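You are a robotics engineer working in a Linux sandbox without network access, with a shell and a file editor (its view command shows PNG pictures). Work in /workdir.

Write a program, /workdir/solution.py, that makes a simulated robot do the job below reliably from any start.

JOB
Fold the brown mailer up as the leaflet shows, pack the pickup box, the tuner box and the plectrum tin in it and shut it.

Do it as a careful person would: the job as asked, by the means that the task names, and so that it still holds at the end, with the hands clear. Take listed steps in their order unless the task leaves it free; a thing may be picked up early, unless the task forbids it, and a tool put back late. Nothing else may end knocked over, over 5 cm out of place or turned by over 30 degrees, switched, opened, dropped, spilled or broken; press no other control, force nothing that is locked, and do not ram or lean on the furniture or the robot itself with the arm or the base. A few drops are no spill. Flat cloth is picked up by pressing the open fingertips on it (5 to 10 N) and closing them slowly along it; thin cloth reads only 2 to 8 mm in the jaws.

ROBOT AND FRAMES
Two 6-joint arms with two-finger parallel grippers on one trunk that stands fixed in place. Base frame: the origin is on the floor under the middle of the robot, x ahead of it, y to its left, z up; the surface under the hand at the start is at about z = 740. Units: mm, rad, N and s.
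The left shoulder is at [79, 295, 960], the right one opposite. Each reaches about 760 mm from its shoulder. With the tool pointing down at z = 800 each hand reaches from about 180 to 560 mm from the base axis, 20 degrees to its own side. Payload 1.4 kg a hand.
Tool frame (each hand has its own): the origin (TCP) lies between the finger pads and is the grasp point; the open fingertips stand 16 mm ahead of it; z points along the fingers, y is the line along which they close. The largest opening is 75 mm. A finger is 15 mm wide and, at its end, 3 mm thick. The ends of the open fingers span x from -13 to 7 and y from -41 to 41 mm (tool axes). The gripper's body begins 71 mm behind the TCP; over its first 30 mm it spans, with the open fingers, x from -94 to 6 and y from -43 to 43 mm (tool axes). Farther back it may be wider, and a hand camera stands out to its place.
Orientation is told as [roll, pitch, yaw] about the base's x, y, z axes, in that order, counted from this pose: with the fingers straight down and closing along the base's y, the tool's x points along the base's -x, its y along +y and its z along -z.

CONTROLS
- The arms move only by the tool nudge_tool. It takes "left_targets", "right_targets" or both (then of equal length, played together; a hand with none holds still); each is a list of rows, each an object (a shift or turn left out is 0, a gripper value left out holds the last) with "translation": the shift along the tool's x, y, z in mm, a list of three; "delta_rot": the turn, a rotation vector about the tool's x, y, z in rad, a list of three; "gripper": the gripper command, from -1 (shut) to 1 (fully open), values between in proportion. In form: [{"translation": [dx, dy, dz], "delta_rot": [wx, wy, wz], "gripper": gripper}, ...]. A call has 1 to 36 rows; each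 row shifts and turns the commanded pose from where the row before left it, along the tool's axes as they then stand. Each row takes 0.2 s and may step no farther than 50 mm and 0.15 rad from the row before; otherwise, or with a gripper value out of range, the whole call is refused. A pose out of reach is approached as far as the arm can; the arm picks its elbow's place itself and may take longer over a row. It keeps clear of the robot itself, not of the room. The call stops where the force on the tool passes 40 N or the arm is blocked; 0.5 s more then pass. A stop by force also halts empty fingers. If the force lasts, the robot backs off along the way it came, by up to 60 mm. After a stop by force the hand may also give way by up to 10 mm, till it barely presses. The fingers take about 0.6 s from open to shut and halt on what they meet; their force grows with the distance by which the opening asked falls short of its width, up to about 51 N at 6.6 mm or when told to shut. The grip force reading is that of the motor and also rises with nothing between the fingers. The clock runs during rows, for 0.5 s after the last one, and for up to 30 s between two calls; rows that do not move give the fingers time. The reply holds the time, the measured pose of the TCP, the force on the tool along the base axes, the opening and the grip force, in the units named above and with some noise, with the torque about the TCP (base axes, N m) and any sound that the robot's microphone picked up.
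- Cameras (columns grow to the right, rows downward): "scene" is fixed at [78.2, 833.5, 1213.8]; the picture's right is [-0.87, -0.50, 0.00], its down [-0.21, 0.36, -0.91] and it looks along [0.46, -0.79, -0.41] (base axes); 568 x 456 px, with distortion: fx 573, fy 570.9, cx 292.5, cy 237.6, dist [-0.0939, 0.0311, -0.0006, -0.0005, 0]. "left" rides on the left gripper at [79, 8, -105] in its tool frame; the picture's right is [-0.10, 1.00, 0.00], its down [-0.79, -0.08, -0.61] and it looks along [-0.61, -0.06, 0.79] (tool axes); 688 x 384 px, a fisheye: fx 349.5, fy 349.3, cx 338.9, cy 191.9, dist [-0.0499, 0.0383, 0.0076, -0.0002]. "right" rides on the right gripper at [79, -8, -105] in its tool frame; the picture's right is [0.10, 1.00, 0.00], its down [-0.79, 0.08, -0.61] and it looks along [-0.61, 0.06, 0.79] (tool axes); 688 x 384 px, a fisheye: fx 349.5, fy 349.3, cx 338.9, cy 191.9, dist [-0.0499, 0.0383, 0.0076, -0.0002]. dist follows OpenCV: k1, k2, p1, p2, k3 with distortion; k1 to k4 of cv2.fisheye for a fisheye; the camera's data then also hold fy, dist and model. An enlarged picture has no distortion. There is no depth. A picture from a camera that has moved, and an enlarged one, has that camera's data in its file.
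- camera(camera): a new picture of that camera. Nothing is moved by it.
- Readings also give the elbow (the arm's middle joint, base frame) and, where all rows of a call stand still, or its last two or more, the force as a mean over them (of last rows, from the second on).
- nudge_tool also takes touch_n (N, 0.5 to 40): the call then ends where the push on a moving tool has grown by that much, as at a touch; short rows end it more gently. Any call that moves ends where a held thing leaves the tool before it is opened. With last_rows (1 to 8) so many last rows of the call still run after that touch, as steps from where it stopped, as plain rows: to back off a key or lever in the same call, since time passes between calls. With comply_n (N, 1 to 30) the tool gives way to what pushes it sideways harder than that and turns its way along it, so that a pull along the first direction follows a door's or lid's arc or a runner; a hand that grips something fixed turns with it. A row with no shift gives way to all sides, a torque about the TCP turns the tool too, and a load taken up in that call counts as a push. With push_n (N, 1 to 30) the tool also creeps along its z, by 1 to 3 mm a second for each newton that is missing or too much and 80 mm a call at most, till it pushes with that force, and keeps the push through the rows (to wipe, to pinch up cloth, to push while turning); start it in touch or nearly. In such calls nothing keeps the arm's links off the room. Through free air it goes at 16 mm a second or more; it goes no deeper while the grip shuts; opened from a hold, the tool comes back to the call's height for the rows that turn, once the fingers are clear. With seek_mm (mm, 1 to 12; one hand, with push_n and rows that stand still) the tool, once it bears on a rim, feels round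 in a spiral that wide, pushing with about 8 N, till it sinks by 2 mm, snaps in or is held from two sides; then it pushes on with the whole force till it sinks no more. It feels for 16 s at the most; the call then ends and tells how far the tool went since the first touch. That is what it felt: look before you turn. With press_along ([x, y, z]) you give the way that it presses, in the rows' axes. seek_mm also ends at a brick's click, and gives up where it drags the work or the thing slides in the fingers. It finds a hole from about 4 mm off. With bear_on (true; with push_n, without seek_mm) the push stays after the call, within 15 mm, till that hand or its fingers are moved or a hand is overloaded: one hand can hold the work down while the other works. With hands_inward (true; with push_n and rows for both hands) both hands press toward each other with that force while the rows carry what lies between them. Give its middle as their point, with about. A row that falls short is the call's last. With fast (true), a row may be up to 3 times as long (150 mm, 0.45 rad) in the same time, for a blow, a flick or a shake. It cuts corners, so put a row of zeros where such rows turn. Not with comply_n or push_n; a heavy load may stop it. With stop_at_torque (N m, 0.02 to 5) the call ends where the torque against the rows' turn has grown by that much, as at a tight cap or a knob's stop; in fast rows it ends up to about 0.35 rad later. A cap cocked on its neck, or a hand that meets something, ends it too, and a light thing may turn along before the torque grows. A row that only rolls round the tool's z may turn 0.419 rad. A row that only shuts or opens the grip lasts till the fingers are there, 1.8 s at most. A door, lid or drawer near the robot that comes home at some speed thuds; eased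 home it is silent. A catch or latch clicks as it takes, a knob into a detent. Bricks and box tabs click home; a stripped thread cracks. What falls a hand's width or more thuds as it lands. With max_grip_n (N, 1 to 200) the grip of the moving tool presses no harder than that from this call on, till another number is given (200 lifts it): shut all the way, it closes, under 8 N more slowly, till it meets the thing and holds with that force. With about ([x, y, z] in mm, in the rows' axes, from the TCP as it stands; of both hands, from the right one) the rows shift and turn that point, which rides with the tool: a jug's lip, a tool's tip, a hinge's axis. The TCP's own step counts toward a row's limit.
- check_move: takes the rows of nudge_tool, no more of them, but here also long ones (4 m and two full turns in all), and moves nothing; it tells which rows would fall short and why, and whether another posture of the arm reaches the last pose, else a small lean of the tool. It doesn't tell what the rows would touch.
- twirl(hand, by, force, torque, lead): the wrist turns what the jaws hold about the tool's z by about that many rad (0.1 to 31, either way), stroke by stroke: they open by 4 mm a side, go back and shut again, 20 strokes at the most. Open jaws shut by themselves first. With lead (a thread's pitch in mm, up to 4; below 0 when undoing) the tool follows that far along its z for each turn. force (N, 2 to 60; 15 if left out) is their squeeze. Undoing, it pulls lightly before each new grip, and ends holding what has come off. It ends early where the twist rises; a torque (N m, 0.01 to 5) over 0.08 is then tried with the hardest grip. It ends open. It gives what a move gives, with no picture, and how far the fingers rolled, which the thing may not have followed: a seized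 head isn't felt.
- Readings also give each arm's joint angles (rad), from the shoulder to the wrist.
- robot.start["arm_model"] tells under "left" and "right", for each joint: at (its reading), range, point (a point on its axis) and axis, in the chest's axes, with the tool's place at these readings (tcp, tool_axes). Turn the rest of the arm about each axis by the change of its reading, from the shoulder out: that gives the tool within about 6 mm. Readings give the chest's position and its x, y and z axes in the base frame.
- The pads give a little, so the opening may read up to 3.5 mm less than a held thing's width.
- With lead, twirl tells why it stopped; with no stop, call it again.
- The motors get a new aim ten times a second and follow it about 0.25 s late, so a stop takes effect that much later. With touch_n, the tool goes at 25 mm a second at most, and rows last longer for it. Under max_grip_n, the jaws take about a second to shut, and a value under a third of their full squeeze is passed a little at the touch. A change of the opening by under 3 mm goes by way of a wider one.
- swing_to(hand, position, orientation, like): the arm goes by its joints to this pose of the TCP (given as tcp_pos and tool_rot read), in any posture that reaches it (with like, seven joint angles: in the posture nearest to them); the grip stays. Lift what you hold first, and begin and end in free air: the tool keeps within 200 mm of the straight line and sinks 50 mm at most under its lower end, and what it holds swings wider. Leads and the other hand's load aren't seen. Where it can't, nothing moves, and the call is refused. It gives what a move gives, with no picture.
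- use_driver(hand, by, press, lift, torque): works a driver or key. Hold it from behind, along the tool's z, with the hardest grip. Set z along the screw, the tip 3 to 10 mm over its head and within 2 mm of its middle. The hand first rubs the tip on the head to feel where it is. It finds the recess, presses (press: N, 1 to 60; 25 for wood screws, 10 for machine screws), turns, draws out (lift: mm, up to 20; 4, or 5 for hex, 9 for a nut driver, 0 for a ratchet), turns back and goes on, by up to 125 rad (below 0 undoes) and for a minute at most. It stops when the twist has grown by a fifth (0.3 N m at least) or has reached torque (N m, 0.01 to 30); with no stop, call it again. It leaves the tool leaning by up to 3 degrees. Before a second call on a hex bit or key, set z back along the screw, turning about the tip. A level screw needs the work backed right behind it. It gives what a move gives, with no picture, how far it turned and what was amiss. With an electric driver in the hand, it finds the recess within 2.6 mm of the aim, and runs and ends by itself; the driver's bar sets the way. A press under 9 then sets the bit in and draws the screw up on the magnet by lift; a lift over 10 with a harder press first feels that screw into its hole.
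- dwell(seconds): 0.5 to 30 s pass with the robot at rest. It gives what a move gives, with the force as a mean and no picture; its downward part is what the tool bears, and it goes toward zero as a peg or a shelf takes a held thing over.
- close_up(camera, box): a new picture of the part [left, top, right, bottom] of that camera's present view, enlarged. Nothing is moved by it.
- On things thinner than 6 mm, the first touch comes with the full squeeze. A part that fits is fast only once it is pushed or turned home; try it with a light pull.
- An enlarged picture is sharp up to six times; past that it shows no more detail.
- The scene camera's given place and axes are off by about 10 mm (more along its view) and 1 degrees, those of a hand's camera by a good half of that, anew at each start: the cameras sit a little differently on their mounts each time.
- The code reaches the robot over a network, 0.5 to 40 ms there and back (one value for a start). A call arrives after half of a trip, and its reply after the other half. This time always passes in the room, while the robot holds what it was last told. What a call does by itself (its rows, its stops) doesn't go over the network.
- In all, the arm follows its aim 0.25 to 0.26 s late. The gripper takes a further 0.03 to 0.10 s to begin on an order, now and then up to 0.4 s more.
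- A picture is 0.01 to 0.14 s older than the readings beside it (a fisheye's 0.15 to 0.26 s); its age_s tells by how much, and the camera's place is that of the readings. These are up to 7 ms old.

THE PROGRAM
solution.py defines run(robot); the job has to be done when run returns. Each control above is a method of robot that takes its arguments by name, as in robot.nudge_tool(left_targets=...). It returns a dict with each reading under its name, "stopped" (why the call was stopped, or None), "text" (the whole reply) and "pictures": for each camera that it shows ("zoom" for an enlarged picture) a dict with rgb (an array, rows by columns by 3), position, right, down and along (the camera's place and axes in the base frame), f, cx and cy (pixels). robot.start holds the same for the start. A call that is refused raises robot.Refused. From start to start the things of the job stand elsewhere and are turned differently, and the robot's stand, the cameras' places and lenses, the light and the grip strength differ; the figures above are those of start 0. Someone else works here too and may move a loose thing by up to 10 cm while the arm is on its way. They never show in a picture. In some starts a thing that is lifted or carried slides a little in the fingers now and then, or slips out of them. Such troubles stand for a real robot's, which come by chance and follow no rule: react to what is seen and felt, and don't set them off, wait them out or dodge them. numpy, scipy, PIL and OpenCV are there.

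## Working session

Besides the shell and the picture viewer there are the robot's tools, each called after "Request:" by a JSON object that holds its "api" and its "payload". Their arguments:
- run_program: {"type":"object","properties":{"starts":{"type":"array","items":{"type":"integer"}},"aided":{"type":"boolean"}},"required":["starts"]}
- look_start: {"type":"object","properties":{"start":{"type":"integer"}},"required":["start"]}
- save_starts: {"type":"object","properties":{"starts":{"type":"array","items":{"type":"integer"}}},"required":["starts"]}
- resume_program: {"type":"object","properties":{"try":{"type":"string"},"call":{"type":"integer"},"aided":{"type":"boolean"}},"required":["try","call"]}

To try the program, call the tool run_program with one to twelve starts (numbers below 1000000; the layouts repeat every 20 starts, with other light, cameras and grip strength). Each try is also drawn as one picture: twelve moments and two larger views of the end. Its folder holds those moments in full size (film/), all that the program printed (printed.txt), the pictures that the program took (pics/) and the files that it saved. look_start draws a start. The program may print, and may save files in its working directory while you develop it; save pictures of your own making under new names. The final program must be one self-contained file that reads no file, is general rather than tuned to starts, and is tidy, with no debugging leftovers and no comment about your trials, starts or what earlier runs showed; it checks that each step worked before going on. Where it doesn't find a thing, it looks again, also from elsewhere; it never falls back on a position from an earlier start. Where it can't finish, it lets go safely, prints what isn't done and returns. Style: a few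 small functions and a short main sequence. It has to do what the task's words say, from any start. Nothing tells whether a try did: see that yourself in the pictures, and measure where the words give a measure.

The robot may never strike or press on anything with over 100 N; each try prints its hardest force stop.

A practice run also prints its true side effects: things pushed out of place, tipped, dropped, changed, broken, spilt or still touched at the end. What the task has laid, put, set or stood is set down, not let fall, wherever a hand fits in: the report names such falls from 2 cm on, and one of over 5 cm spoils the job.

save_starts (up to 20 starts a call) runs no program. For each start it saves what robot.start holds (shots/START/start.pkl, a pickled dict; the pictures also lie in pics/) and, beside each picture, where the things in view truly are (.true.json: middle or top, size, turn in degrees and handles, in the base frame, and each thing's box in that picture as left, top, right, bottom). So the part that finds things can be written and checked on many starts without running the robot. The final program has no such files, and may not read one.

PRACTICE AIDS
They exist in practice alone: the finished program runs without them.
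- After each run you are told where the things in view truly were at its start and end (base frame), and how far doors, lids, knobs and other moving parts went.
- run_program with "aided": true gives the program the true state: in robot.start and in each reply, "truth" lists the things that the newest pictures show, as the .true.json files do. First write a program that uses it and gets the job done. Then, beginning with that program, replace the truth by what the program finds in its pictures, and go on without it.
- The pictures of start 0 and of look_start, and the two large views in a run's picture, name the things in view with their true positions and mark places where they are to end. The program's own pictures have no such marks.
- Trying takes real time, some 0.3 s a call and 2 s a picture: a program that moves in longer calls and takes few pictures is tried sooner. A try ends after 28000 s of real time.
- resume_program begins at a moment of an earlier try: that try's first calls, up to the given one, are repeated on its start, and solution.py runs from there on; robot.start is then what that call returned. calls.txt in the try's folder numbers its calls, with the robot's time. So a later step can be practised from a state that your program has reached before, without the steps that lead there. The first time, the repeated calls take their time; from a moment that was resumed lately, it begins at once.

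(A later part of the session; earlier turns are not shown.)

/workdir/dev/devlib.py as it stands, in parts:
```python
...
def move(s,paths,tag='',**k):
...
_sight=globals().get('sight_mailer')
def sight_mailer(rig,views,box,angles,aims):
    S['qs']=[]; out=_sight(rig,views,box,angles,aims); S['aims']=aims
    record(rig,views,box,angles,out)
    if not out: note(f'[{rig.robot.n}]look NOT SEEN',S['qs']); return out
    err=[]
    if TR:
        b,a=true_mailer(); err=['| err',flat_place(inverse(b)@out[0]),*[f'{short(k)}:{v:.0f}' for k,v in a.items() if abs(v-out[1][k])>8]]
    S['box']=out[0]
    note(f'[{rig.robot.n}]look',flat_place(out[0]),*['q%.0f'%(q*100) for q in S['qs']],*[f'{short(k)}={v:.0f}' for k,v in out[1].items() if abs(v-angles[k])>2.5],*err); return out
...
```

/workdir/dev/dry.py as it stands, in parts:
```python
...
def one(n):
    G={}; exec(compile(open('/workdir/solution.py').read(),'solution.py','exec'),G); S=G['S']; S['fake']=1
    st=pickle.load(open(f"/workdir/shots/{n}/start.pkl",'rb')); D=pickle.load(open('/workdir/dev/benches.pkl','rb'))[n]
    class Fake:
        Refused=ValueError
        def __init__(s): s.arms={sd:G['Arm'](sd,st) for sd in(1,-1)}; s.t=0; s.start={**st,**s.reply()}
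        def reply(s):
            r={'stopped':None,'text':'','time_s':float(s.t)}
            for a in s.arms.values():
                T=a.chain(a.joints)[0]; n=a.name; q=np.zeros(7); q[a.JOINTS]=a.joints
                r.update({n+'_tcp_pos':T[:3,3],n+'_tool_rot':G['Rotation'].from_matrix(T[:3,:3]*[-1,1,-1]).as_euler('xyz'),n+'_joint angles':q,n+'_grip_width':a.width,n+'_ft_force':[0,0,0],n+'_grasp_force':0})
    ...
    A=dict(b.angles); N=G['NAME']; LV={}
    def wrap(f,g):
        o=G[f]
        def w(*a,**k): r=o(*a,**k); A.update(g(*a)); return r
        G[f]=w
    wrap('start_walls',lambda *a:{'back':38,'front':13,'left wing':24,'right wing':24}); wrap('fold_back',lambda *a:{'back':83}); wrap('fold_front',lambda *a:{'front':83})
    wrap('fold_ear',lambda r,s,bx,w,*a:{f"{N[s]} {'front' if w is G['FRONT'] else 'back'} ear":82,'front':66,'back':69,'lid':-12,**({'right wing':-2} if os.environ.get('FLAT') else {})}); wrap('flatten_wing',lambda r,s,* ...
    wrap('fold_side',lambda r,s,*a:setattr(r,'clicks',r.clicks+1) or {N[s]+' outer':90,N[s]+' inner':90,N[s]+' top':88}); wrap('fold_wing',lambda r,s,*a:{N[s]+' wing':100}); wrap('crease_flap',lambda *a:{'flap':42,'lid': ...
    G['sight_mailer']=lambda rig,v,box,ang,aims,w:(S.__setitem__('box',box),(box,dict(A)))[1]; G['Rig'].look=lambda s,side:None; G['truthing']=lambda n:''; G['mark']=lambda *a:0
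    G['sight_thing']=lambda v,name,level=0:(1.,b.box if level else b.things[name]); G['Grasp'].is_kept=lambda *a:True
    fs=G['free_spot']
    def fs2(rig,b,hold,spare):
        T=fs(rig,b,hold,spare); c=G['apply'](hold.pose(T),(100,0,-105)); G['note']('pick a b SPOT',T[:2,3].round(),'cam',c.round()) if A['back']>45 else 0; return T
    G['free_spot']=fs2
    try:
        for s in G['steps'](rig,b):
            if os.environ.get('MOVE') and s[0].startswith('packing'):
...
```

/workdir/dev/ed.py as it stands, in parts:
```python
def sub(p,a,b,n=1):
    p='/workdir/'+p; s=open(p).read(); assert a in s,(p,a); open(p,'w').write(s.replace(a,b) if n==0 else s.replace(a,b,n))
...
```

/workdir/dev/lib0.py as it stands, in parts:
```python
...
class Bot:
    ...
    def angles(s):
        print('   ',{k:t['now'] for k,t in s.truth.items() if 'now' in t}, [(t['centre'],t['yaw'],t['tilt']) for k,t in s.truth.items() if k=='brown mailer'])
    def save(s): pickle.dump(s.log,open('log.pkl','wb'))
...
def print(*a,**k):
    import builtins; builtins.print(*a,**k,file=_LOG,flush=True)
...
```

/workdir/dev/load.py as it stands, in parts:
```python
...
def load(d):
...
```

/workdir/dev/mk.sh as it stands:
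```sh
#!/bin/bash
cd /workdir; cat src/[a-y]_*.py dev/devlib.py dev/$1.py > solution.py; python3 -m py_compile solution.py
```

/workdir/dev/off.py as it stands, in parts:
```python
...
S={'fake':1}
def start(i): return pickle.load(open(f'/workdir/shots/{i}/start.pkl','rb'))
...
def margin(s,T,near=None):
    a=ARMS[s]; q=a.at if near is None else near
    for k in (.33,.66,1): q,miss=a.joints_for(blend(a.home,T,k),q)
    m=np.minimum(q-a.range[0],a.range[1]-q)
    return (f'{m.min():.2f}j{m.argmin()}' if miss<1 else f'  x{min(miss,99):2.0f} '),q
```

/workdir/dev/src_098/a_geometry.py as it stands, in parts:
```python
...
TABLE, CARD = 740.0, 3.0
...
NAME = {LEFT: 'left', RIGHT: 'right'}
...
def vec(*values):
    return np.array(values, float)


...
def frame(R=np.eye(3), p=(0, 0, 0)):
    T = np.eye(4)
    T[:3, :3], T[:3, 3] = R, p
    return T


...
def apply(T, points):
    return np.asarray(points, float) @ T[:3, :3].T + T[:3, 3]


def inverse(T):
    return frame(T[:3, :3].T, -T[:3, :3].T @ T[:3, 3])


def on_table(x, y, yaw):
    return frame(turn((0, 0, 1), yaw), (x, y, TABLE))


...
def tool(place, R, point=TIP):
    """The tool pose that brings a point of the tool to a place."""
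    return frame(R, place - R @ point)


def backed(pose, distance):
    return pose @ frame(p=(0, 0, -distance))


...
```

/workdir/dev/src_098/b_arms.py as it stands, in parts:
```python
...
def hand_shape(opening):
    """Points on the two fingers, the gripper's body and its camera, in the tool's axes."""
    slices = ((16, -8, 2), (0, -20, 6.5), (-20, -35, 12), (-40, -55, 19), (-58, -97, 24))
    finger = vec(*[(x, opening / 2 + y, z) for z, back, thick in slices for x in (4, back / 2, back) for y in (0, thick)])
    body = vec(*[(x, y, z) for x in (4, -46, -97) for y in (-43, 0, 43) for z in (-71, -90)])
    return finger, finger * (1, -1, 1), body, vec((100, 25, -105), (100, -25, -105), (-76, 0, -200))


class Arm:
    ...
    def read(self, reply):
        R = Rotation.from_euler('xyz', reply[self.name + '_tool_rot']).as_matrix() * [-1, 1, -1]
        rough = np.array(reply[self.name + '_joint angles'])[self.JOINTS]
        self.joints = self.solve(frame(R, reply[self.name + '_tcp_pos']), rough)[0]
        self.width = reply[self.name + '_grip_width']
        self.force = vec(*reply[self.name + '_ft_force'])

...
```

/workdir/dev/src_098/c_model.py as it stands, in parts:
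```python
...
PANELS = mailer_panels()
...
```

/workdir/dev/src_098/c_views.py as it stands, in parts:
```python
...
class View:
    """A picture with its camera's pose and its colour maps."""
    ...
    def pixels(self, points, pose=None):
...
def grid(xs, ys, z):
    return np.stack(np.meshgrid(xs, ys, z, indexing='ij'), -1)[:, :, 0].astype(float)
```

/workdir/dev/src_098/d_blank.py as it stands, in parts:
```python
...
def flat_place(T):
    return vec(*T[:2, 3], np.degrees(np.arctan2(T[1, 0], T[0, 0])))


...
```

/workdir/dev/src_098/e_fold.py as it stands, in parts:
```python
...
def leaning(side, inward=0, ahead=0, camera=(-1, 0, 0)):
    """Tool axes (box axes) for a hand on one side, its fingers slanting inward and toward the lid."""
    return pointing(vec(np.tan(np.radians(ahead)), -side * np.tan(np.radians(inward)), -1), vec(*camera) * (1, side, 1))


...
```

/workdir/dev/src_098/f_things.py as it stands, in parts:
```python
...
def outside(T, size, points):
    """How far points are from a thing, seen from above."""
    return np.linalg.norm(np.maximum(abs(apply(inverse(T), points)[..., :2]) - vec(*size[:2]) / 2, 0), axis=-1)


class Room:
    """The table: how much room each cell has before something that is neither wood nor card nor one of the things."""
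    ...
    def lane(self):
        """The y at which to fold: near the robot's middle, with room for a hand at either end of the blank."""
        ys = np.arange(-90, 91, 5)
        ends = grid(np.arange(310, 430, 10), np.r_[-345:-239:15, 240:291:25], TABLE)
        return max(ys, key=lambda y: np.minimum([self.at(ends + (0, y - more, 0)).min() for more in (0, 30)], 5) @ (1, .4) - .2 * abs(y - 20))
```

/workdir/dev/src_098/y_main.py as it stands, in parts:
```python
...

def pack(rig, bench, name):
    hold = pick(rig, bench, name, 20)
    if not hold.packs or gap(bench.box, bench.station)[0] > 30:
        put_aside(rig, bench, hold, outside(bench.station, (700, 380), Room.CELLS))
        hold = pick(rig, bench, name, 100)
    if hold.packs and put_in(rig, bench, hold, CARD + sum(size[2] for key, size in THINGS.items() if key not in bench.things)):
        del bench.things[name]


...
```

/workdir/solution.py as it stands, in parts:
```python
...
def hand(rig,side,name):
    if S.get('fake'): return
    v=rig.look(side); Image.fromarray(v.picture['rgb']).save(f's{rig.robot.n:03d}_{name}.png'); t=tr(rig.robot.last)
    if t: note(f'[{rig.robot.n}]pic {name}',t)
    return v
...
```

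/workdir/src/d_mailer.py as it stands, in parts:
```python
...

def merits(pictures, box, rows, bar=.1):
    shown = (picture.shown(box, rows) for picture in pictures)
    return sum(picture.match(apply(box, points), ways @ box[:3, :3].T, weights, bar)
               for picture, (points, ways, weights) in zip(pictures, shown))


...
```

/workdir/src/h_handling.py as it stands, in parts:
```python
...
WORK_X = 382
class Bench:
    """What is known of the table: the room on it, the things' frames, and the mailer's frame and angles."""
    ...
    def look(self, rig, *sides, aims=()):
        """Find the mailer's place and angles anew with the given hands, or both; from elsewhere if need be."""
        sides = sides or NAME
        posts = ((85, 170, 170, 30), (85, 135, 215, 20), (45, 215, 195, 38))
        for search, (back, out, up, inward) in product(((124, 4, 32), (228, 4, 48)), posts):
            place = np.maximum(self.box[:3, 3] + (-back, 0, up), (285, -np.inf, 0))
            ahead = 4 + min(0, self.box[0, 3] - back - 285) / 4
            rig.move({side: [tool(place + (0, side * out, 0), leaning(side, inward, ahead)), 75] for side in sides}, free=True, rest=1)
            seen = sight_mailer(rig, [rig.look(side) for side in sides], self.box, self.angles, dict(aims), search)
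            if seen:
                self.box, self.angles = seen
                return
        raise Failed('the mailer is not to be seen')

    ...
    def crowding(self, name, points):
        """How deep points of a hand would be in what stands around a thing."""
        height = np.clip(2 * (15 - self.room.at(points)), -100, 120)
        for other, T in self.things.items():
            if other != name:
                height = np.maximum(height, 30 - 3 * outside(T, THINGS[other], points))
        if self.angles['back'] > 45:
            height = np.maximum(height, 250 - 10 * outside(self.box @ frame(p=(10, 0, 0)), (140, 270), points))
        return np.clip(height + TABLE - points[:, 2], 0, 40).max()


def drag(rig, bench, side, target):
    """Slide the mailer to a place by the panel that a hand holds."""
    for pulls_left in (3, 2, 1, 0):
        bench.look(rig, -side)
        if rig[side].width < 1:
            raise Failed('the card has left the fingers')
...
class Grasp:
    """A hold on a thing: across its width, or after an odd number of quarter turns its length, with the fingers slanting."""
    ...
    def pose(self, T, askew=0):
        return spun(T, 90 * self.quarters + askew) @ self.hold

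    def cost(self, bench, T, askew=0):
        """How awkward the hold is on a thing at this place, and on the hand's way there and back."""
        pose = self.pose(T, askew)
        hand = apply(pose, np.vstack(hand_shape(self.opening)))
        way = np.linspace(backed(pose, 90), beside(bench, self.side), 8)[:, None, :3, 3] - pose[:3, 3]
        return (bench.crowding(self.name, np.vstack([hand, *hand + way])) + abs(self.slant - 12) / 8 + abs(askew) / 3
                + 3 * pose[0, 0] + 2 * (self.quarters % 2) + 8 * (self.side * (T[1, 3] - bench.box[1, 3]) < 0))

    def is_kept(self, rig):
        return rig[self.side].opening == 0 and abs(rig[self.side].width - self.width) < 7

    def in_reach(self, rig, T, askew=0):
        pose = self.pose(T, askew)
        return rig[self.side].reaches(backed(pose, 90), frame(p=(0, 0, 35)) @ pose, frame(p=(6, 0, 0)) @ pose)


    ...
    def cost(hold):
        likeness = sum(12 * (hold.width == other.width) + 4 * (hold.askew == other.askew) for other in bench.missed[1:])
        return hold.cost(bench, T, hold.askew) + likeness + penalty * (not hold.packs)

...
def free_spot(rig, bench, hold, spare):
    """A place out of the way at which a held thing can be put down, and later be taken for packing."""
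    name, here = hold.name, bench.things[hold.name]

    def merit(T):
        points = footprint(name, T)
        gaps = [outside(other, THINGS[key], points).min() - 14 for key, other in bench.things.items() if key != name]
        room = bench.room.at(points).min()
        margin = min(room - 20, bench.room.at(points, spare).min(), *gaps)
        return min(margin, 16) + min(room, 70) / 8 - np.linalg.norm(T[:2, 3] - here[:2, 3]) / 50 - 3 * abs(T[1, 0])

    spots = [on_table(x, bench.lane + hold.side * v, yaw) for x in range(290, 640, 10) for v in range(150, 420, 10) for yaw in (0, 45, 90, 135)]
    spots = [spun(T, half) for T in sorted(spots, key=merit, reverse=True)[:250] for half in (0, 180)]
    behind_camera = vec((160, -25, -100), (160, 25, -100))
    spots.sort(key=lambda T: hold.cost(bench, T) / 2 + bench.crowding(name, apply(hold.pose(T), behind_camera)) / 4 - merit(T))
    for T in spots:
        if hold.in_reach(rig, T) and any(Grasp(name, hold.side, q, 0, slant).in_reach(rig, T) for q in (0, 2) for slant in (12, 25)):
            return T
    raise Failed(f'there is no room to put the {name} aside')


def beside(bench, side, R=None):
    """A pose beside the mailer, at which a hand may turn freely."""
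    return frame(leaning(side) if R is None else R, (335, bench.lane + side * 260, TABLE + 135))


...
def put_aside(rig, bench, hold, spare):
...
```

```bash
cd /workdir && dev/py - <<'E'
from ed import *
f='src/h_handling.py'
sub(f,'''"""How awkward the hold is on a thing at this place, and on the hand's way there and back."""''','''"""How awkward the hold is on a thing at this place; on the way there and back, the camera has to clear the lid."""''')
sub(f,"        hand = apply(pose, np.vstack(hand_shape(self.opening)))\n","        *hand, camera = (apply(pose, part) for part in hand_shape(self.opening))\n")
sub(f,"np.vstack([hand, *hand + way])","np.vstack([*hand, camera, *(camera + way)])")
sub(f,'''    spots = [on_table(x''','''    def trouble(grasp, T):
        behind_camera = apply(grasp.pose(T), vec((160, -25, -100), (160, 25, -100)))
        return grasp.cost(bench, T) / 2 + bench.crowding(name, behind_camera) / 4

    later = [Grasp(name, hold.side, quarters, 0, slant) for slant in (12, 25) for quarters in (0, 2)]
    spots = [on_table(x''')
sub(f,'''    behind_camera = vec((160, -25, -100), (160, 25, -100))
    spots.sort(key=lambda T: hold.cost(bench, T) / 2 + bench.crowding(name, apply(hold.pose(T), behind_camera)) / 4 - merit(T))
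''','''    spots.sort(key=lambda T: max(trouble(hold, T), min(trouble(grasp, T) for grasp in later[:2])) - merit(T))
''')
sub(f,"any(Grasp(name, hold.side, q, 0, slant).in_reach(rig, T) for q in (0, 2) for slant in (12, 25))","any(grasp.in_reach(rig, T) for grasp in later)")
sub('dev/devlib.py',"def sight_mailer(rig,views,box,angles,aims):","def sight_mailer(rig,views,box,angles,aims,wide):")
E
sed -i 's/_sight(rig,views,box,angles,aims)/_sight(rig,views,box,angles,aims,wide)/' dev/devlib.py
cat > /tmp/w.py <<'E'
exec(open('/workdir/dev/off.py').read())
import json,time
from PIL import Image
class Stub: pass
def view(n,side):
    d=json.load(open(f'/workdir/runs/098_start411007/pics/{n}.json')); d['rgb']=np.array(Image.open(f'/workdir/runs/098_start411007/pics/{n}.png'))[...,:3]
    v=View(d); a=Stub(); a.side=side; a.width=75; a.card=(0,0)
    M=frame(Rotation.from_matrix(np.array([[-.1*side,1,0],[-.79,-.08*side,-.61],[-.61,-.06*side,.79]]).T).as_matrix(),(79,8*side,-105))
    a.pose=v.pose@inverse(M); v.arm=a; v.hand,v.opening=a.pose,75
    return v
L=view('484_left',1); R=view('486_right',-1)
L.arm.card=(np.median(L.warmth[200:300,280:330]),np.median(L.redness[200:300,280:330])); R.arm.card=(np.median(R.warmth[150:170,520:550]),np.median(R.redness[150:170,520:550]))
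rig=Stub(); rig.arms={1:L.arm,-1:R.arm}
A={k:(0 if k in('floor','lid','flap') or 'wing' in k else 88) for k in PANELS}
for V in ([L],[L,R]):
  for s in ((124,4,32),(228,4,48)):
    t=time.time(); r=sight_mailer(rig,V,on_table(385,25,0),A,{},s); print(len(V),s,r and flat_place(r[0]),round(S['q'],2),flat_place(S['bs'][-1]),round(time.time()-t,1))
E
dev/mk.sh e28; (OMP_NUM_THREADS=1 python3 /tmp/w.py 2>&1 | tail -6) & (seq 0 19 | PICK=1 OMP_NUM_THREADS=1 xargs -P 2 -n 1 python3 dev/dry.py | sort -n > /tmp/new3.txt); wait; for f in new2 new3; do sed -E 's/; (the|shutting)[^;]*//g; s/ t [0-9]+ calls [0-9]+//' /tmp/$f.txt > /tmp/$f.s; done; paste -d'\n' /tmp/new2.s /tmp/new3.s | uniq -u | cut -c1-260
```

```text
1 (124, 4, 32) None 0.17 [362.   150.5  -18.67] 9.2
1 (228, 4, 48) None 0.24 [349.   155.   -17.33] 47.9
2 (124, 4, 32) None 0.15 [359.5 151.5 -18. ] 16.7
2 (228, 4, 48) None 0.15 [368.   177.5  -16.33] 71.3
0 lane 90 -1 0 0 12 -2.9; r:291,-183,42; 1 0 0 22 1.0; -1 2 0 12 -2.3; -1 0 0 12 -2.9
0 lane 90 -1 0 0 12 -2.9; r:291,-183,42; 1 0 -18 12 8.9; -1 2 0 12 -2.3; -1 0 0 12 -2.9
2 lane 90 -1 0 0 22 -1.5; r:95,-201,43; 1 0 0 22 -0.4; -1 0 0 22 -1.5; -1 2 18 32 6.2
2 lane 90 -1 0 0 22 -1.5; r:95,-201,43; 1 0 0 22 39.6; -1 0 0 22 -1.5; -1 2 18 32 6.2
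7 lane 20 1 0 0 32 1.3; l:269,264,43; 1 0 0 22 -1.5; -1 2 0 12 -2.7; -1 3 0 32 2.1; r:148,-249,43; -1 0 0 12 -2.9
7 lane 20 1 0 0 32 1.3; l:269,264,43; 1 0 0 22 -1.5; -1 2 0 12 -2.7; -1 3 0 32 7.2; SPOT [ 590. -220.] cam [ 484. -326. 795.]; r:207,-241,43; -1 2 18 12 3.4
10 lane 65 -1 0 0 22 -1.4; r:255,-219,43; 1 0 -18 12 3.9; -1 0 0 12 -2.8; -1 0 0 22 -1.5
10 lane 65 -1 0 0 22 -1.4; r:255,-219,43; 1 2 18 12 20.3; -1 0 0 12 -2.8; -1 0 0 22 -1.5
13 lane -70 -1 0 0 12 -2.1; r:373,-172,42; 1 2 0 12 -2.8; l:90,238,42; 1 0 18 12 25.6; -1 0 0 12 -2.9; -1 3 0 0 1.1; r:8,-295,42; -1 2 0 12 -2.9
13 lane -70 -1 0 0 12 -2.1; r:373,-172,42; 1 2 0 12 -2.8; l:90,238,42; 1 0 18 12 25.6; -1 0 0 12 -2.9; -1 3 0 0 1.1; SPOT [ 390. -360.] cam [ 390. -465. 865.]; r:8,-295,42; -1 2 0 12 -2.9
15 lane 60 1 2 0 12 -1.5; l:269,233,42; 1 2 0 12 -2.9; -1 0 0 12 -2.9; -1 3 0 22 0.7; r:138,-258,43; -1 0 0 12 -2.9
15 lane 60 1 2 0 12 -1.5; l:269,233,42; 1 2 0 12 -2.9; -1 0 0 12 -2.9; -1 3 0 22 0.7; SPOT [ 570. -180.] cam [ 570. -320. 819.]; r:188,-242,43; -1 2 0 12 -2.9
16 lane 50 -1 3 0 12 -0.9; r:199,-239,42; 1 0 0 12 -1.2; l:163,216,42; 1 0 0 12 -2.9; -1 0 0 12 -2.9; -1 2 0 12 -1.2
16 lane 50 -1 3 0 12 -0.9; r:199,-239,42; 1 0 0 12 -1.2; l:163,216,42; 1 0 0 12 -2.9; -1 0 0 12 -2.9; -1 0 -18 12 6.3
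```

```bash
cd /workdir && cp dev/src_098/d_mailer.py src/d_mailer.py && sed -i 's/aims,wide)/aims)/g' dev/devlib.py && dev/py - <<'E'
from ed import *
f='src/h_handling.py'
sub('dev/dry.py',"lambda rig,v,box,ang,aims,w:","lambda rig,v,box,ang,aims:")
s=open(f).read(); a=s.index("        sides = sides or NAME\n"); b=s.index("            if seen:")
s=s[:a]+'''        posts = [(0, 85, 170, 170, 30), (0, 85, 135, 215, 20), (0, 45, 215, 195, 38)]
        if not sides:
            sides, posts = NAME, posts + [(aside, 85, 135, 235, 20) for aside in (130, -130)]
        for aside, back, out, up, inward in posts:
            box = frame(p=(0, aside, 0)) @ self.box
            place = np.maximum(box[:3, 3] + (-back, 0, up), (285, -np.inf, 0))
            ahead = 4 + min(0, box[0, 3] - back - 285) / 4
            rig.move({side: [tool(place + (0, side * out, 0), leaning(side, inward, ahead)), 75] for side in sides}, free=True, rest=1)
            seen = sight_mailer(rig, [rig.look(side) for side in sides], box, self.angles, dict(aims))
'''+s[b:]
open(f,'w').write(s)
sub(f,'''        return (bench.crowding(self.name, np.vstack([*hand, camera, *(camera + way)])) + abs(self.slant - 12) / 8 + abs(askew) / 3
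                + 3 * pose[0, 0]''','''        crowding = sum(bench.crowding(self.name, np.vstack(parts)) for parts in ([*hand, camera], camera + way))
        return (crowding + abs(self.slant - 12) / 8 + abs(askew) / 3
                + 3 * pose[0, 0]''')
E
cat > /tmp/r.py <<'E'
exec(open('/workdir/dev/off.py').read())
from PIL import Image
B=pickle.load(open('/workdir/dev/benches.pkl','rb'))
rows=[]
for n,run in ((7,'098_start411007'),(15,'098_start455015')):
    R=B[n]['room']; im=np.stack([np.clip(128+R*2,0,255)]*3,-1).astype('u1'); im[R<0,0]=255
    im=cv2.resize(im[30:130,40:140],None,fx=5,fy=5,interpolation=0)
    st=start(n); v=View(st['pictures']['scene']); G=grid(np.arange(250,750,1.),np.arange(-500,0,1.),TABLE); px=v.pixels(G).astype('f4')
    top=cv2.remap(st['pictures']['scene']['rgb'],px[...,0],px[...,1],1)
    for i in(im,top):
        for x in range(300,750,100): cv2.putText(i,str(x),(0,x-250),0,.4,(0,255,0)); i[x-250,::4]=(0,255,0)
        for y in range(-400,0,100): cv2.putText(i,str(y),(y+500,10),0,.4,(0,255,0)); i[::4,y+500]=(0,255,0)
    rows.append(np.hstack([im,top]))
Image.fromarray(np.vstack(rows)).save('/tmp/s.png')
for s in(1,-1):
  for y in (-250,-150,150,250): print(s,y,margin(s,tool(vec(297,y+s*135,975),leaning(s,20,4)))[0],end='; ')
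E
python3 /tmp/r.py
```

```text
1 -250 0.31j3; 1 -150 0.43j3; 1 150 0.17j3; 1 250 0.04j3; -1 -250 0.04j3; -1 -150 0.17j3; -1 150 0.43j3; -1 250 0.31j3; 
```

View /tmp/s.png

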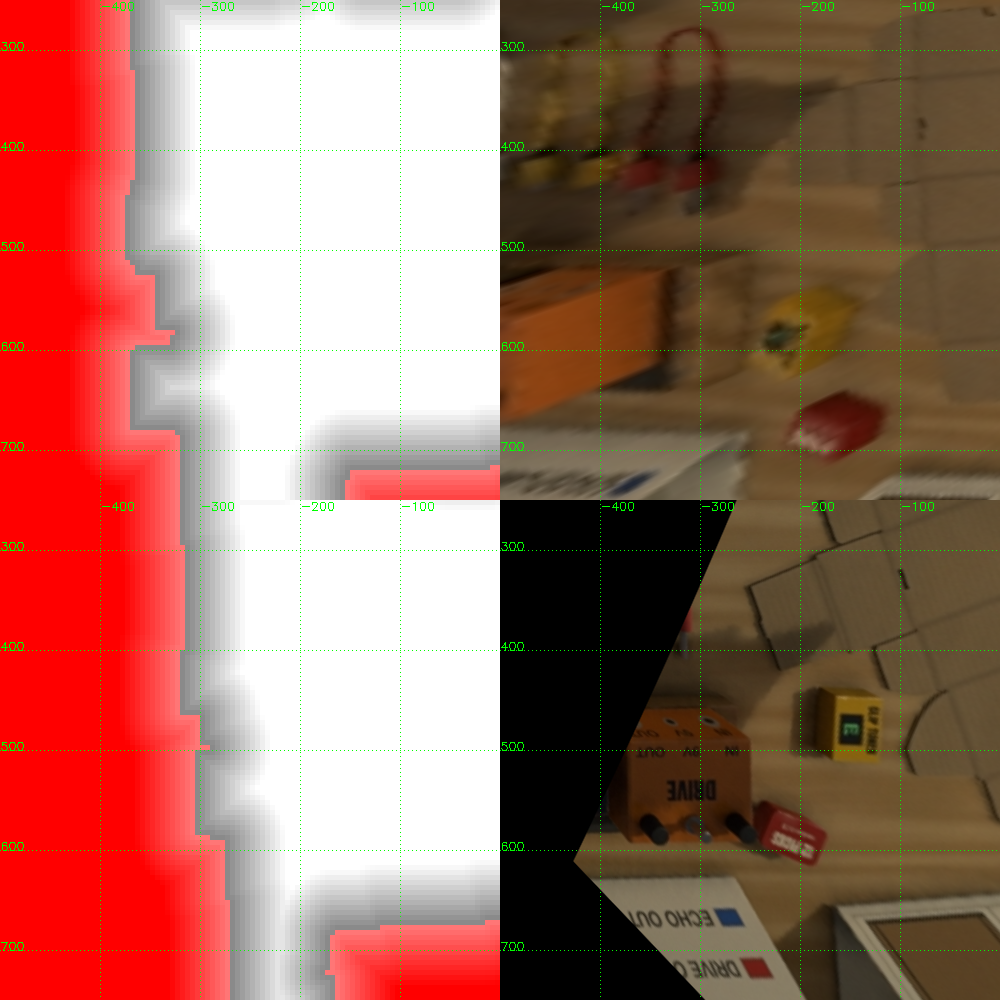

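```bash
cd /workdir && dev/py - <<'E'
from ed import *
sub('src/y_main.py','''def pack(rig, bench, name):
''','''def pack(rig, bench, name):
    """A thing that is badly held, or for which the mailer was moved, is first put down alongside the station and taken anew."""
''')
sub('src/y_main.py','''        put_aside(rig, bench, hold, outside(bench.station, (700, 380), Room.CELLS))
''','''        u, v, _ = np.moveaxis(apply(inverse(bench.station), Room.CELLS), -1, 0)
        put_aside(rig, bench, hold, np.minimum(abs(v) - 190, 70 - u))
''')
E
dev/mk.sh e28; (for n in 0 2 5 7 10 13 15 16 18 19; do echo $n; done | PICK=1 OMP_NUM_THREADS=1 xargs -P 2 -n 1 python3 dev/dry.py | sort -n > /tmp/new3.txt);  sed -E 's/; (the|shutting)[^;]*//g; s/ t [0-9]+ calls [0-9]+//' /tmp/new3.txt | cut -c1-260; for n in 3 9; do MOVE="(60,170,90)" PICK=1 OMP_NUM_THREADS=1 python3 dev/dry.py $n 2>&1 | tail -1 | sed -E 's/; (the|shutting)[^;]*//g' | cut -c1-530 & done; wait
```

```text
0 lane 90 -1 0 0 12 -2.9; r:291,-183,42; 1 0 -18 12 8.9; -1 2 0 12 -2.3; -1 0 0 12 -2.9
2 lane 90 -1 0 0 22 -1.5; r:95,-201,43; 1 0 0 22 39.6; -1 0 0 22 -1.5; -1 2 18 32 6.2
5 lane -35 -1 3 0 12 -0.9; r:61,-329,42; 1 0 0 22 0.1; l:298,139,43; 1 0 0 22 -1.5; -1 0 0 12 -2.9; -1 0 0 12 -0.7
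7 lane 20 1 0 0 32 1.3; l:269,264,43; 1 0 0 22 -1.5; -1 2 0 12 -2.7; -1 3 0 32 7.2; SPOT [ 400. -260.] cam [ 294. -154. 795.]; r:17,-279,43; -1 0 0 12 -2.1
10 lane 65 -1 0 0 22 -1.4; r:255,-219,43; 1 2 18 12 20.3; -1 0 0 12 -2.8; -1 0 0 22 -1.5
13 lane -70 -1 0 0 12 -2.1; r:373,-172,42; 1 2 0 12 -2.8; l:90,238,42; 1 0 18 12 25.6; -1 0 0 12 -2.9; -1 3 0 0 1.1; SPOT [ 390. -360.] cam [ 390. -465. 865.]; r:8,-295,42; -1 2 0 12 -2.9
15 lane 60 1 2 0 12 -1.5; l:269,233,42; 1 2 0 12 -2.9; -1 0 0 12 -2.9; -1 3 0 22 0.7; SPOT [ 400. -210.] cam [ 301. -111. 819.]; r:16,-268,43; -1 0 0 12 -2.1
16 lane 50 -1 3 0 12 -0.9; r:199,-239,42; 1 0 0 12 -1.2; l:163,216,42; 1 0 0 12 -2.9; -1 0 0 12 -2.9; -1 0 -18 12 6.3
18 lane -20 1 2 0 12 -1.3; l:132,281,42; 1 2 0 12 -2.9; -1 0 -18 12 3.2; -1 0 0 12 4.1
19 lane 65 -1 0 0 12 -2.0; r:235,-287,42; -1 2 0 12 -2.3; r:261,-211,42; 1 2 18 12 15.4; -1 0 0 12 -2.9; -1 2 0 12 -2.9
9 lane 75 t 1011 calls 399 1 0 0 12 -2.5; l:134,359,42; -1 0 0 12 -2.8; r:123,-229,42; 1 0 0 32 37.8; SPOT [390. 305.] cam [240. 305. 795.]; l:7,265,43; 1 0 0 12 -2.9; packing/dragged:l11; -1 0 0 32 2.5; SPOT [ 400. -165.] cam [ 250. -165. 795.]; r:17,-275,43; packing/?:l9; -1 0 0 12 -2.9; packing/dragged:l11; -1 0 0 32 2.5; SPOT [ 400. -155.] cam [ 250. -155. 795.]; r:17,-265,43; packing/?:l9; -1 0 0 12 -2.9
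3 lane 20 t 1026 calls 411 -1 0 0 12 -2.9; r:293,-182,42; 1 0 0 12 -2.8; l:154,291,42; -1 0 0 12 -2.6; r:172,-285,42; 1 0 0 32 17.8; SPOT [390. 250.] cam [240. 250. 795.]; l:7,265,43; 1 0 0 12 -2.9; -1 0 0 32 2.5; SPOT [ 400. -220.] cam [ 250. -220. 795.]; r:17,-275,43; -1 0 0 12 -2.9; -1 0 0 32 2.5; SPOT [ 400. -210.] cam [ 250. -210. 795.]; r:17,-265,43; -1 0 0 12 -2.9
```

```bash
cd /workdir && cat > /tmp/q.py <<'E'
exec(open('/workdir/dev/off.py').read())
B=pickle.load(open('/workdir/dev/benches.pkl','rb'))
for n,name,hs in ((0,'pickup box',[(1,0,0,22),(1,0,-18,12)]),(2,'pickup box',[(1,0,0,22),(1,0,-18,12),(1,0,18,12)]),(10,'pickup box',[(1,0,-18,12),(1,2,18,12)]),(16,'plectrum tin',[(-1,2,0,12),(-1,0,-18,12)]),(7,'plectrum tin',[(-1,3,0,32)])):
    C=B[n]; b=Bench.__new__(Bench); b.things={name:C['things'][name]}; b.room=Room.__new__(Room); b.room.room=C['room']; b.lane=b.room.lane(); b.box=b.station=on_table(WORK_X,b.lane,0); b.angles={'back':88}
    T=b.things[name]; u,v,_=apply(inverse(b.station),T[:3,3]); aside=-np.sign(v)*np.clip(np.interp(u,(115,260),(205,160))-abs(v),0,90)
    if abs(aside)>22: b.box=b.station@frame(p=(0,aside,0))
    print(n,name,flat_place(inverse(b.box)@T),'aside',round(aside))
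    for h in hs:
        g=Grasp(name,*h); pose=g.pose(T,g.askew); *hand,cam=(apply(pose,p) for p in hand_shape(g.opening))
        way=np.linspace(backed(pose,90),beside(b,g.side),40)[:,None,:3,3]-pose[:3,3]
        out=[]
        for P in (cam[:2],np.vstack(hand)):
            Q=apply(inverse(b.box),np.vstack(P+way)); Q=Q[abs(Q[:,0]-58)<10]; k=abs(Q[:,1]).argmin(); out.append(Q[k].round())
        print('  ',h,'cam dir',(pose[:2,0]).round(2),'hand crowd',round(b.crowding(name,np.vstack([*hand,cam]))),'way',round(b.crowding(name,np.vstack(cam+way))),'cam',out[0],'hand',out[1])
E
python3 /tmp/q.py; grep -n "wing" src/c_model.py | head
```

```text
0 pickup box [131.17 287.75  85.74] aside 0
   (1, 0, 0, 22) cam dir [-0.07 -0.92] hand crowd 0 way 40 cam [ 66. 118. 168.] hand [ 64. 213. 188.]
   (1, 0, -18, 12) cam dir [-0.37 -0.91] hand crowd 4 way 0 cam [ 52. 143. 197.] hand [ 51. 223. 183.]
2 pickup box [231.72 234.28  53.48] aside 0
   (1, 0, 0, 22) cam dir [-0.55 -0.75] hand crowd 0 way 40 cam [ 64.  99. 173.] hand [ 63. 181. 205.]
   (1, 0, -18, 12) cam dir [-0.8  -0.57] hand crowd 0 way 31 cam [ 62. 140. 197.] hand [ 62. 187. 182.]
   (1, 0, 18, 12) cam dir [-0.31 -0.93] hand crowd 0 way 40 cam [ 64. 115. 204.] hand [ 63. 211. 215.]
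10 pickup box [170.12 220.01  61.91] aside 0
   (1, 0, -18, 12) cam dir [-0.7  -0.68] hand crowd 0 way 40 cam [ 67. 106. 192.] hand [ 66. 181. 180.]
   (1, 2, 18, 12) cam dir [0.17 0.96] hand crowd 14 way 0 cam [ 67. 369. 209.] hand [ 67. 163. 204.]
16 plectrum tin [ 189.62 -254.39  114.1 ] aside 0
   (-1, 2, 0, 12) cam dir [-0.4   0.89] hand crowd 0 way 40 cam [  66. -123.  200.] hand [  64. -211.  212.]
   (-1, 0, -18, 12) cam dir [ 0.1  -0.97] hand crowd 0 way 0 cam [  52. -381.  210.] hand [  52. -175.  206.]
7 plectrum tin [ 280.49 -225.18   71.33] aside 0
   (-1, 3, 0, 32) cam dir [-0.8   0.27] hand crowd 0 way 40 cam [  66. -145.  136.] hand [  66. -166.  164.]
21:              'wing': ('lid', 77.1, [(122, 77.1), (127.5, 97), (140.5, 115), (163, 135.5), (191, 135.5), (211, 77.1)])}
```

```bash
cd /workdir && dev/py - <<'E'
from ed import *
f='src/h_handling.py'
s=open(f).read(); a=s.index("        *hand, camera = "); b=s.index("    def is_kept")
s=s[:a]+'''        hand = [apply(pose, part) for part in hand_shape(self.opening)]
        way = np.linspace(backed(pose, 90), beside(bench, self.side), 20)[:, None, :3, 3] - pose[:3, 3]
        return (bench.crowding(self.name, np.vstack(hand)) + 40 * bench.meets_lid(hand[-1] + way) + abs(self.slant - 12) / 8
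                + abs(askew) / 3 + 3 * pose[0, 0] + 2 * (self.quarters % 2) + 8 * (self.side * (T[1, 3] - bench.box[1, 3]) < 0))

'''+s[b:]
open(f,'w').write(s)
sub(f,'''        return np.clip(height + TABLE - points[:, 2], 0, 40).max()
''','''        return np.clip(height + TABLE - points[:, 2], 0, 40).max()

    def meets_lid(self, points):
        """Whether one of the points lies in the raised lid, its flap or its wings."""
        u, v, w = np.moveaxis(apply(inverse(self.box), points), -1, 0)
        top = np.interp(abs(v), (80, 90, 138, 142), (240, 165, 150, 0))
        return self.angles['back'] > 45 and ((abs(u - 58) < 15) & (w < top)).any()
''')
E
dev/mk.sh e28; (seq 0 19 | PICK=1 OMP_NUM_THREADS=1 xargs -P 2 -n 1 python3 dev/dry.py | sort -n > /tmp/new3.txt); for f in new2 new3; do sed -E 's/; (the|shutting)[^;]*//g; s/ t [0-9]+ calls [0-9]+//' /tmp/$f.txt > /tmp/$f.s; done; wc -l /tmp/new3.s; paste -d'\n' /tmp/new2.s /tmp/new3.s | uniq -u | cut -c1-260; python3 dev/final.py; diff dev/final_098.py solution.py; grep -n "def hold_wall" -A16 src/e_fold.py
```

```text
20 /tmp/new3.s
7 lane 20 1 0 0 32 1.3; l:269,264,43; 1 0 0 22 -1.5; -1 2 0 12 -2.7; -1 3 0 32 2.1; r:148,-249,43; -1 0 0 12 -2.9
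7 lane 20 1 0 0 32 1.3; l:269,264,43; 1 0 0 22 -1.5; -1 2 0 12 -2.7; -1 3 0 32 2.1; SPOT [ 400. -260.] cam [ 294. -154. 795.]; r:17,-279,43; -1 0 0 12 -2.1
13 lane -70 -1 0 0 12 -2.1; r:373,-172,42; 1 2 0 12 -2.8; l:90,238,42; 1 0 18 12 25.6; -1 0 0 12 -2.9; -1 3 0 0 1.1; r:8,-295,42; -1 2 0 12 -2.9
13 lane -70 -1 0 0 12 -2.1; r:373,-172,42; 1 2 0 12 -2.8; l:90,238,42; 1 0 18 12 25.6; -1 0 0 12 -2.9; -1 3 0 0 1.1; SPOT [ 390. -360.] cam [ 390. -465. 865.]; r:8,-295,42; -1 2 0 12 -2.9
15 lane 60 1 2 0 12 -1.5; l:269,233,42; 1 2 0 12 -2.9; -1 0 0 12 -2.9; -1 3 0 22 0.7; r:138,-258,43; -1 0 0 12 -2.9
15 lane 60 1 2 0 12 -1.5; l:269,233,42; 1 2 0 12 -2.9; -1 0 0 12 -2.9; -1 3 0 22 0.7; SPOT [ 400. -210.] cam [ 301. -111. 819.]; r:16,-268,43; -1 0 0 12 -2.1
1746 lines; longest 153 ; >130: 19
1290,1293c1290,1296
<         sides = sides or NAME
<         for back, out, up, inward in ((85, 170, 170, 30), (85, 135, 215, 20), (45, 215, 195, 38)):
<             place = np.maximum(self.box[:3, 3] + (-back, 0, up), (285, -np.inf, 0))
<             ahead = 4 + min(0, self.box[0, 3] - back - 285) / 4
---
>         posts = [(0, 85, 170, 170, 30), (0, 85, 135, 215, 20), (0, 45, 215, 195, 38)]
>         if not sides:
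>             sides, posts = NAME, posts + [(aside, 85, 135, 235, 20) for aside in (130, -130)]
>         for aside, back, out, up, inward in posts:
>             box = frame(p=(0, aside, 0)) @ self.box
>             place = np.maximum(box[:3, 3] + (-back, 0, up), (285, -np.inf, 0))
>             ahead = 4 + min(0, box[0, 3] - back - 285) / 4
1295c1298
<             seen = sight_mailer(rig, [rig.look(side) for side in sides], self.box, self.angles, dict(aims))
---
>             seen = sight_mailer(rig, [rig.look(side) for side in sides], box, self.angles, dict(aims))
1317a1321,1326
>     def meets_lid(self, points):
>         """Whether one of the points lies in the raised lid, its flap or its wings."""
>         u, v, w = np.moveaxis(apply(inverse(self.box), points), -1, 0)
>         top = np.interp(abs(v), (80, 90, 138, 142), (240, 165, 150, 0))
>         return self.angles['back'] > 45 and ((abs(u - 58) < 15) & (w < top)).any()
> 
1380a1390
>         """How awkward the hold is on a thing at this place; on the way there and back, the camera has to clear the lid."""
1382,1383c1392,1395
<         return (bench.crowding(self.name, apply(pose, np.vstack(hand_shape(self.opening)))) + abs(self.slant - 12) / 8 + abs(askew) / 3
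<                 + 3 * pose[0, 0] + 2 * (self.quarters % 2) + 8 * (self.side * (T[1, 3] - bench.box[1, 3]) < 0))
---
>         hand = [apply(pose, part) for part in hand_shape(self.opening)]
>         way = np.linspace(backed(pose, 90), beside(bench, self.side), 20)[:, None, :3, 3] - pose[:3, 3]
>         return (bench.crowding(self.name, np.vstack(hand)) + 40 * bench.meets_lid(hand[-1] + way) + abs(self.slant - 12) / 8
>                 + abs(askew) / 3 + 3 * pose[0, 0] + 2 * (self.quarters % 2) + 8 * (self.side * (T[1, 3] - bench.box[1, 3]) < 0))
1439a1452,1456
>     def trouble(grasp, T):
>         behind_camera = apply(grasp.pose(T), vec((160, -25, -100), (160, 25, -100)))
>         return grasp.cost(bench, T) / 2 + bench.crowding(name, behind_camera) / 4
> 
>     later = [Grasp(name, hold.side, quarters, 0, slant) for slant in (12, 25) for quarters in (0, 2)]
1442,1443c1459
<     behind_camera = vec((160, -25, -100), (160, 25, -100))
<     spots.sort(key=lambda T: hold.cost(bench, T) / 2 + bench.crowding(name, apply(hold.pose(T), behind_camera)) / 4 - merit(T))
---
>     spots.sort(key=lambda T: max(trouble(hold, T), min(trouble(grasp, T) for grasp in later[:2])) - merit(T))
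1445c1461
<         if hold.in_reach(rig, T) and any(Grasp(name, hold.side, q, 0, slant).in_reach(rig, T) for q in (0, 2) for slant in (12, 25)):
---
>         if hold.in_reach(rig, T) and any(grasp.in_reach(rig, T) for grasp in later):
1531,1532c1547,1549
<     rig.go(side, backed(here, 50), beside(bench, side, here[:3, :3]), *way, step=30, free=True)
<     bench.confirm(rig, -side)
---
>     for leg in ((backed(here, 50), beside(bench, side, here[:3, :3]), way[0]), way[1:]):
>         rig.go(side, *leg, step=30, free=True)
>         bench.confirm(rig, -side)
1654a1672
>     """A thing that is badly held, or for which the mailer was moved, is first put down alongside the station and taken anew."""
1657c1675,1676
<         put_aside(rig, bench, hold, outside(bench.station, (700, 380), Room.CELLS))
---
>         u, v, _ = np.moveaxis(apply(inverse(bench.station), Room.CELLS), -1, 0)
>         put_aside(rig, bench, hold, np.minimum(abs(v) - 190, 70 - u))
194:def hold_wall(rig, side, box, angles):
195-    """Grip the front wall, stand it upright and press the box down by it; gives the way out again."""
196-    hand, u = Hand(rig, side, box, leaning(side, 42, 0, (0, 1, 0))), FRONT.at(angles['front'], 50)[0] + 3
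197-    hand.go((*hand.at((u, side * 80, 115)), 56), hand.at((u, side * 40, 44)), step=30)
198-    hand.go((*hand.at((-56, side * 40, 44)), 24), (*hand.at((-51.5, side * 40, 44)), 0), step=6, rest=2, tag='grip')
199-    if rig[side].width < 1:
200-        raise Failed('the front wall is not in the fingers')
201-    hand.go(22 * DOWN, step=10, tag='hold')
202-    return side, [(*hand.at((-54, side * 40, 44)), 36), hand.at((-56, side * 80, 115))]
203-
204-
205-def ear_hand(rig, side, box, wall):
206-    return Hand(rig, side, box, leaning(side, 33, 12, (-.25, -1, 0)) if wall is FRONT else leaning(side, 35, 0, (-.1, -1, 0)))
207-
208-
209-def fold_ear(rig, side, box, wall, lean=66):
210-    """Push an ear round till it points into the box. The wall gives way to the push, first inward, then outward."""
```

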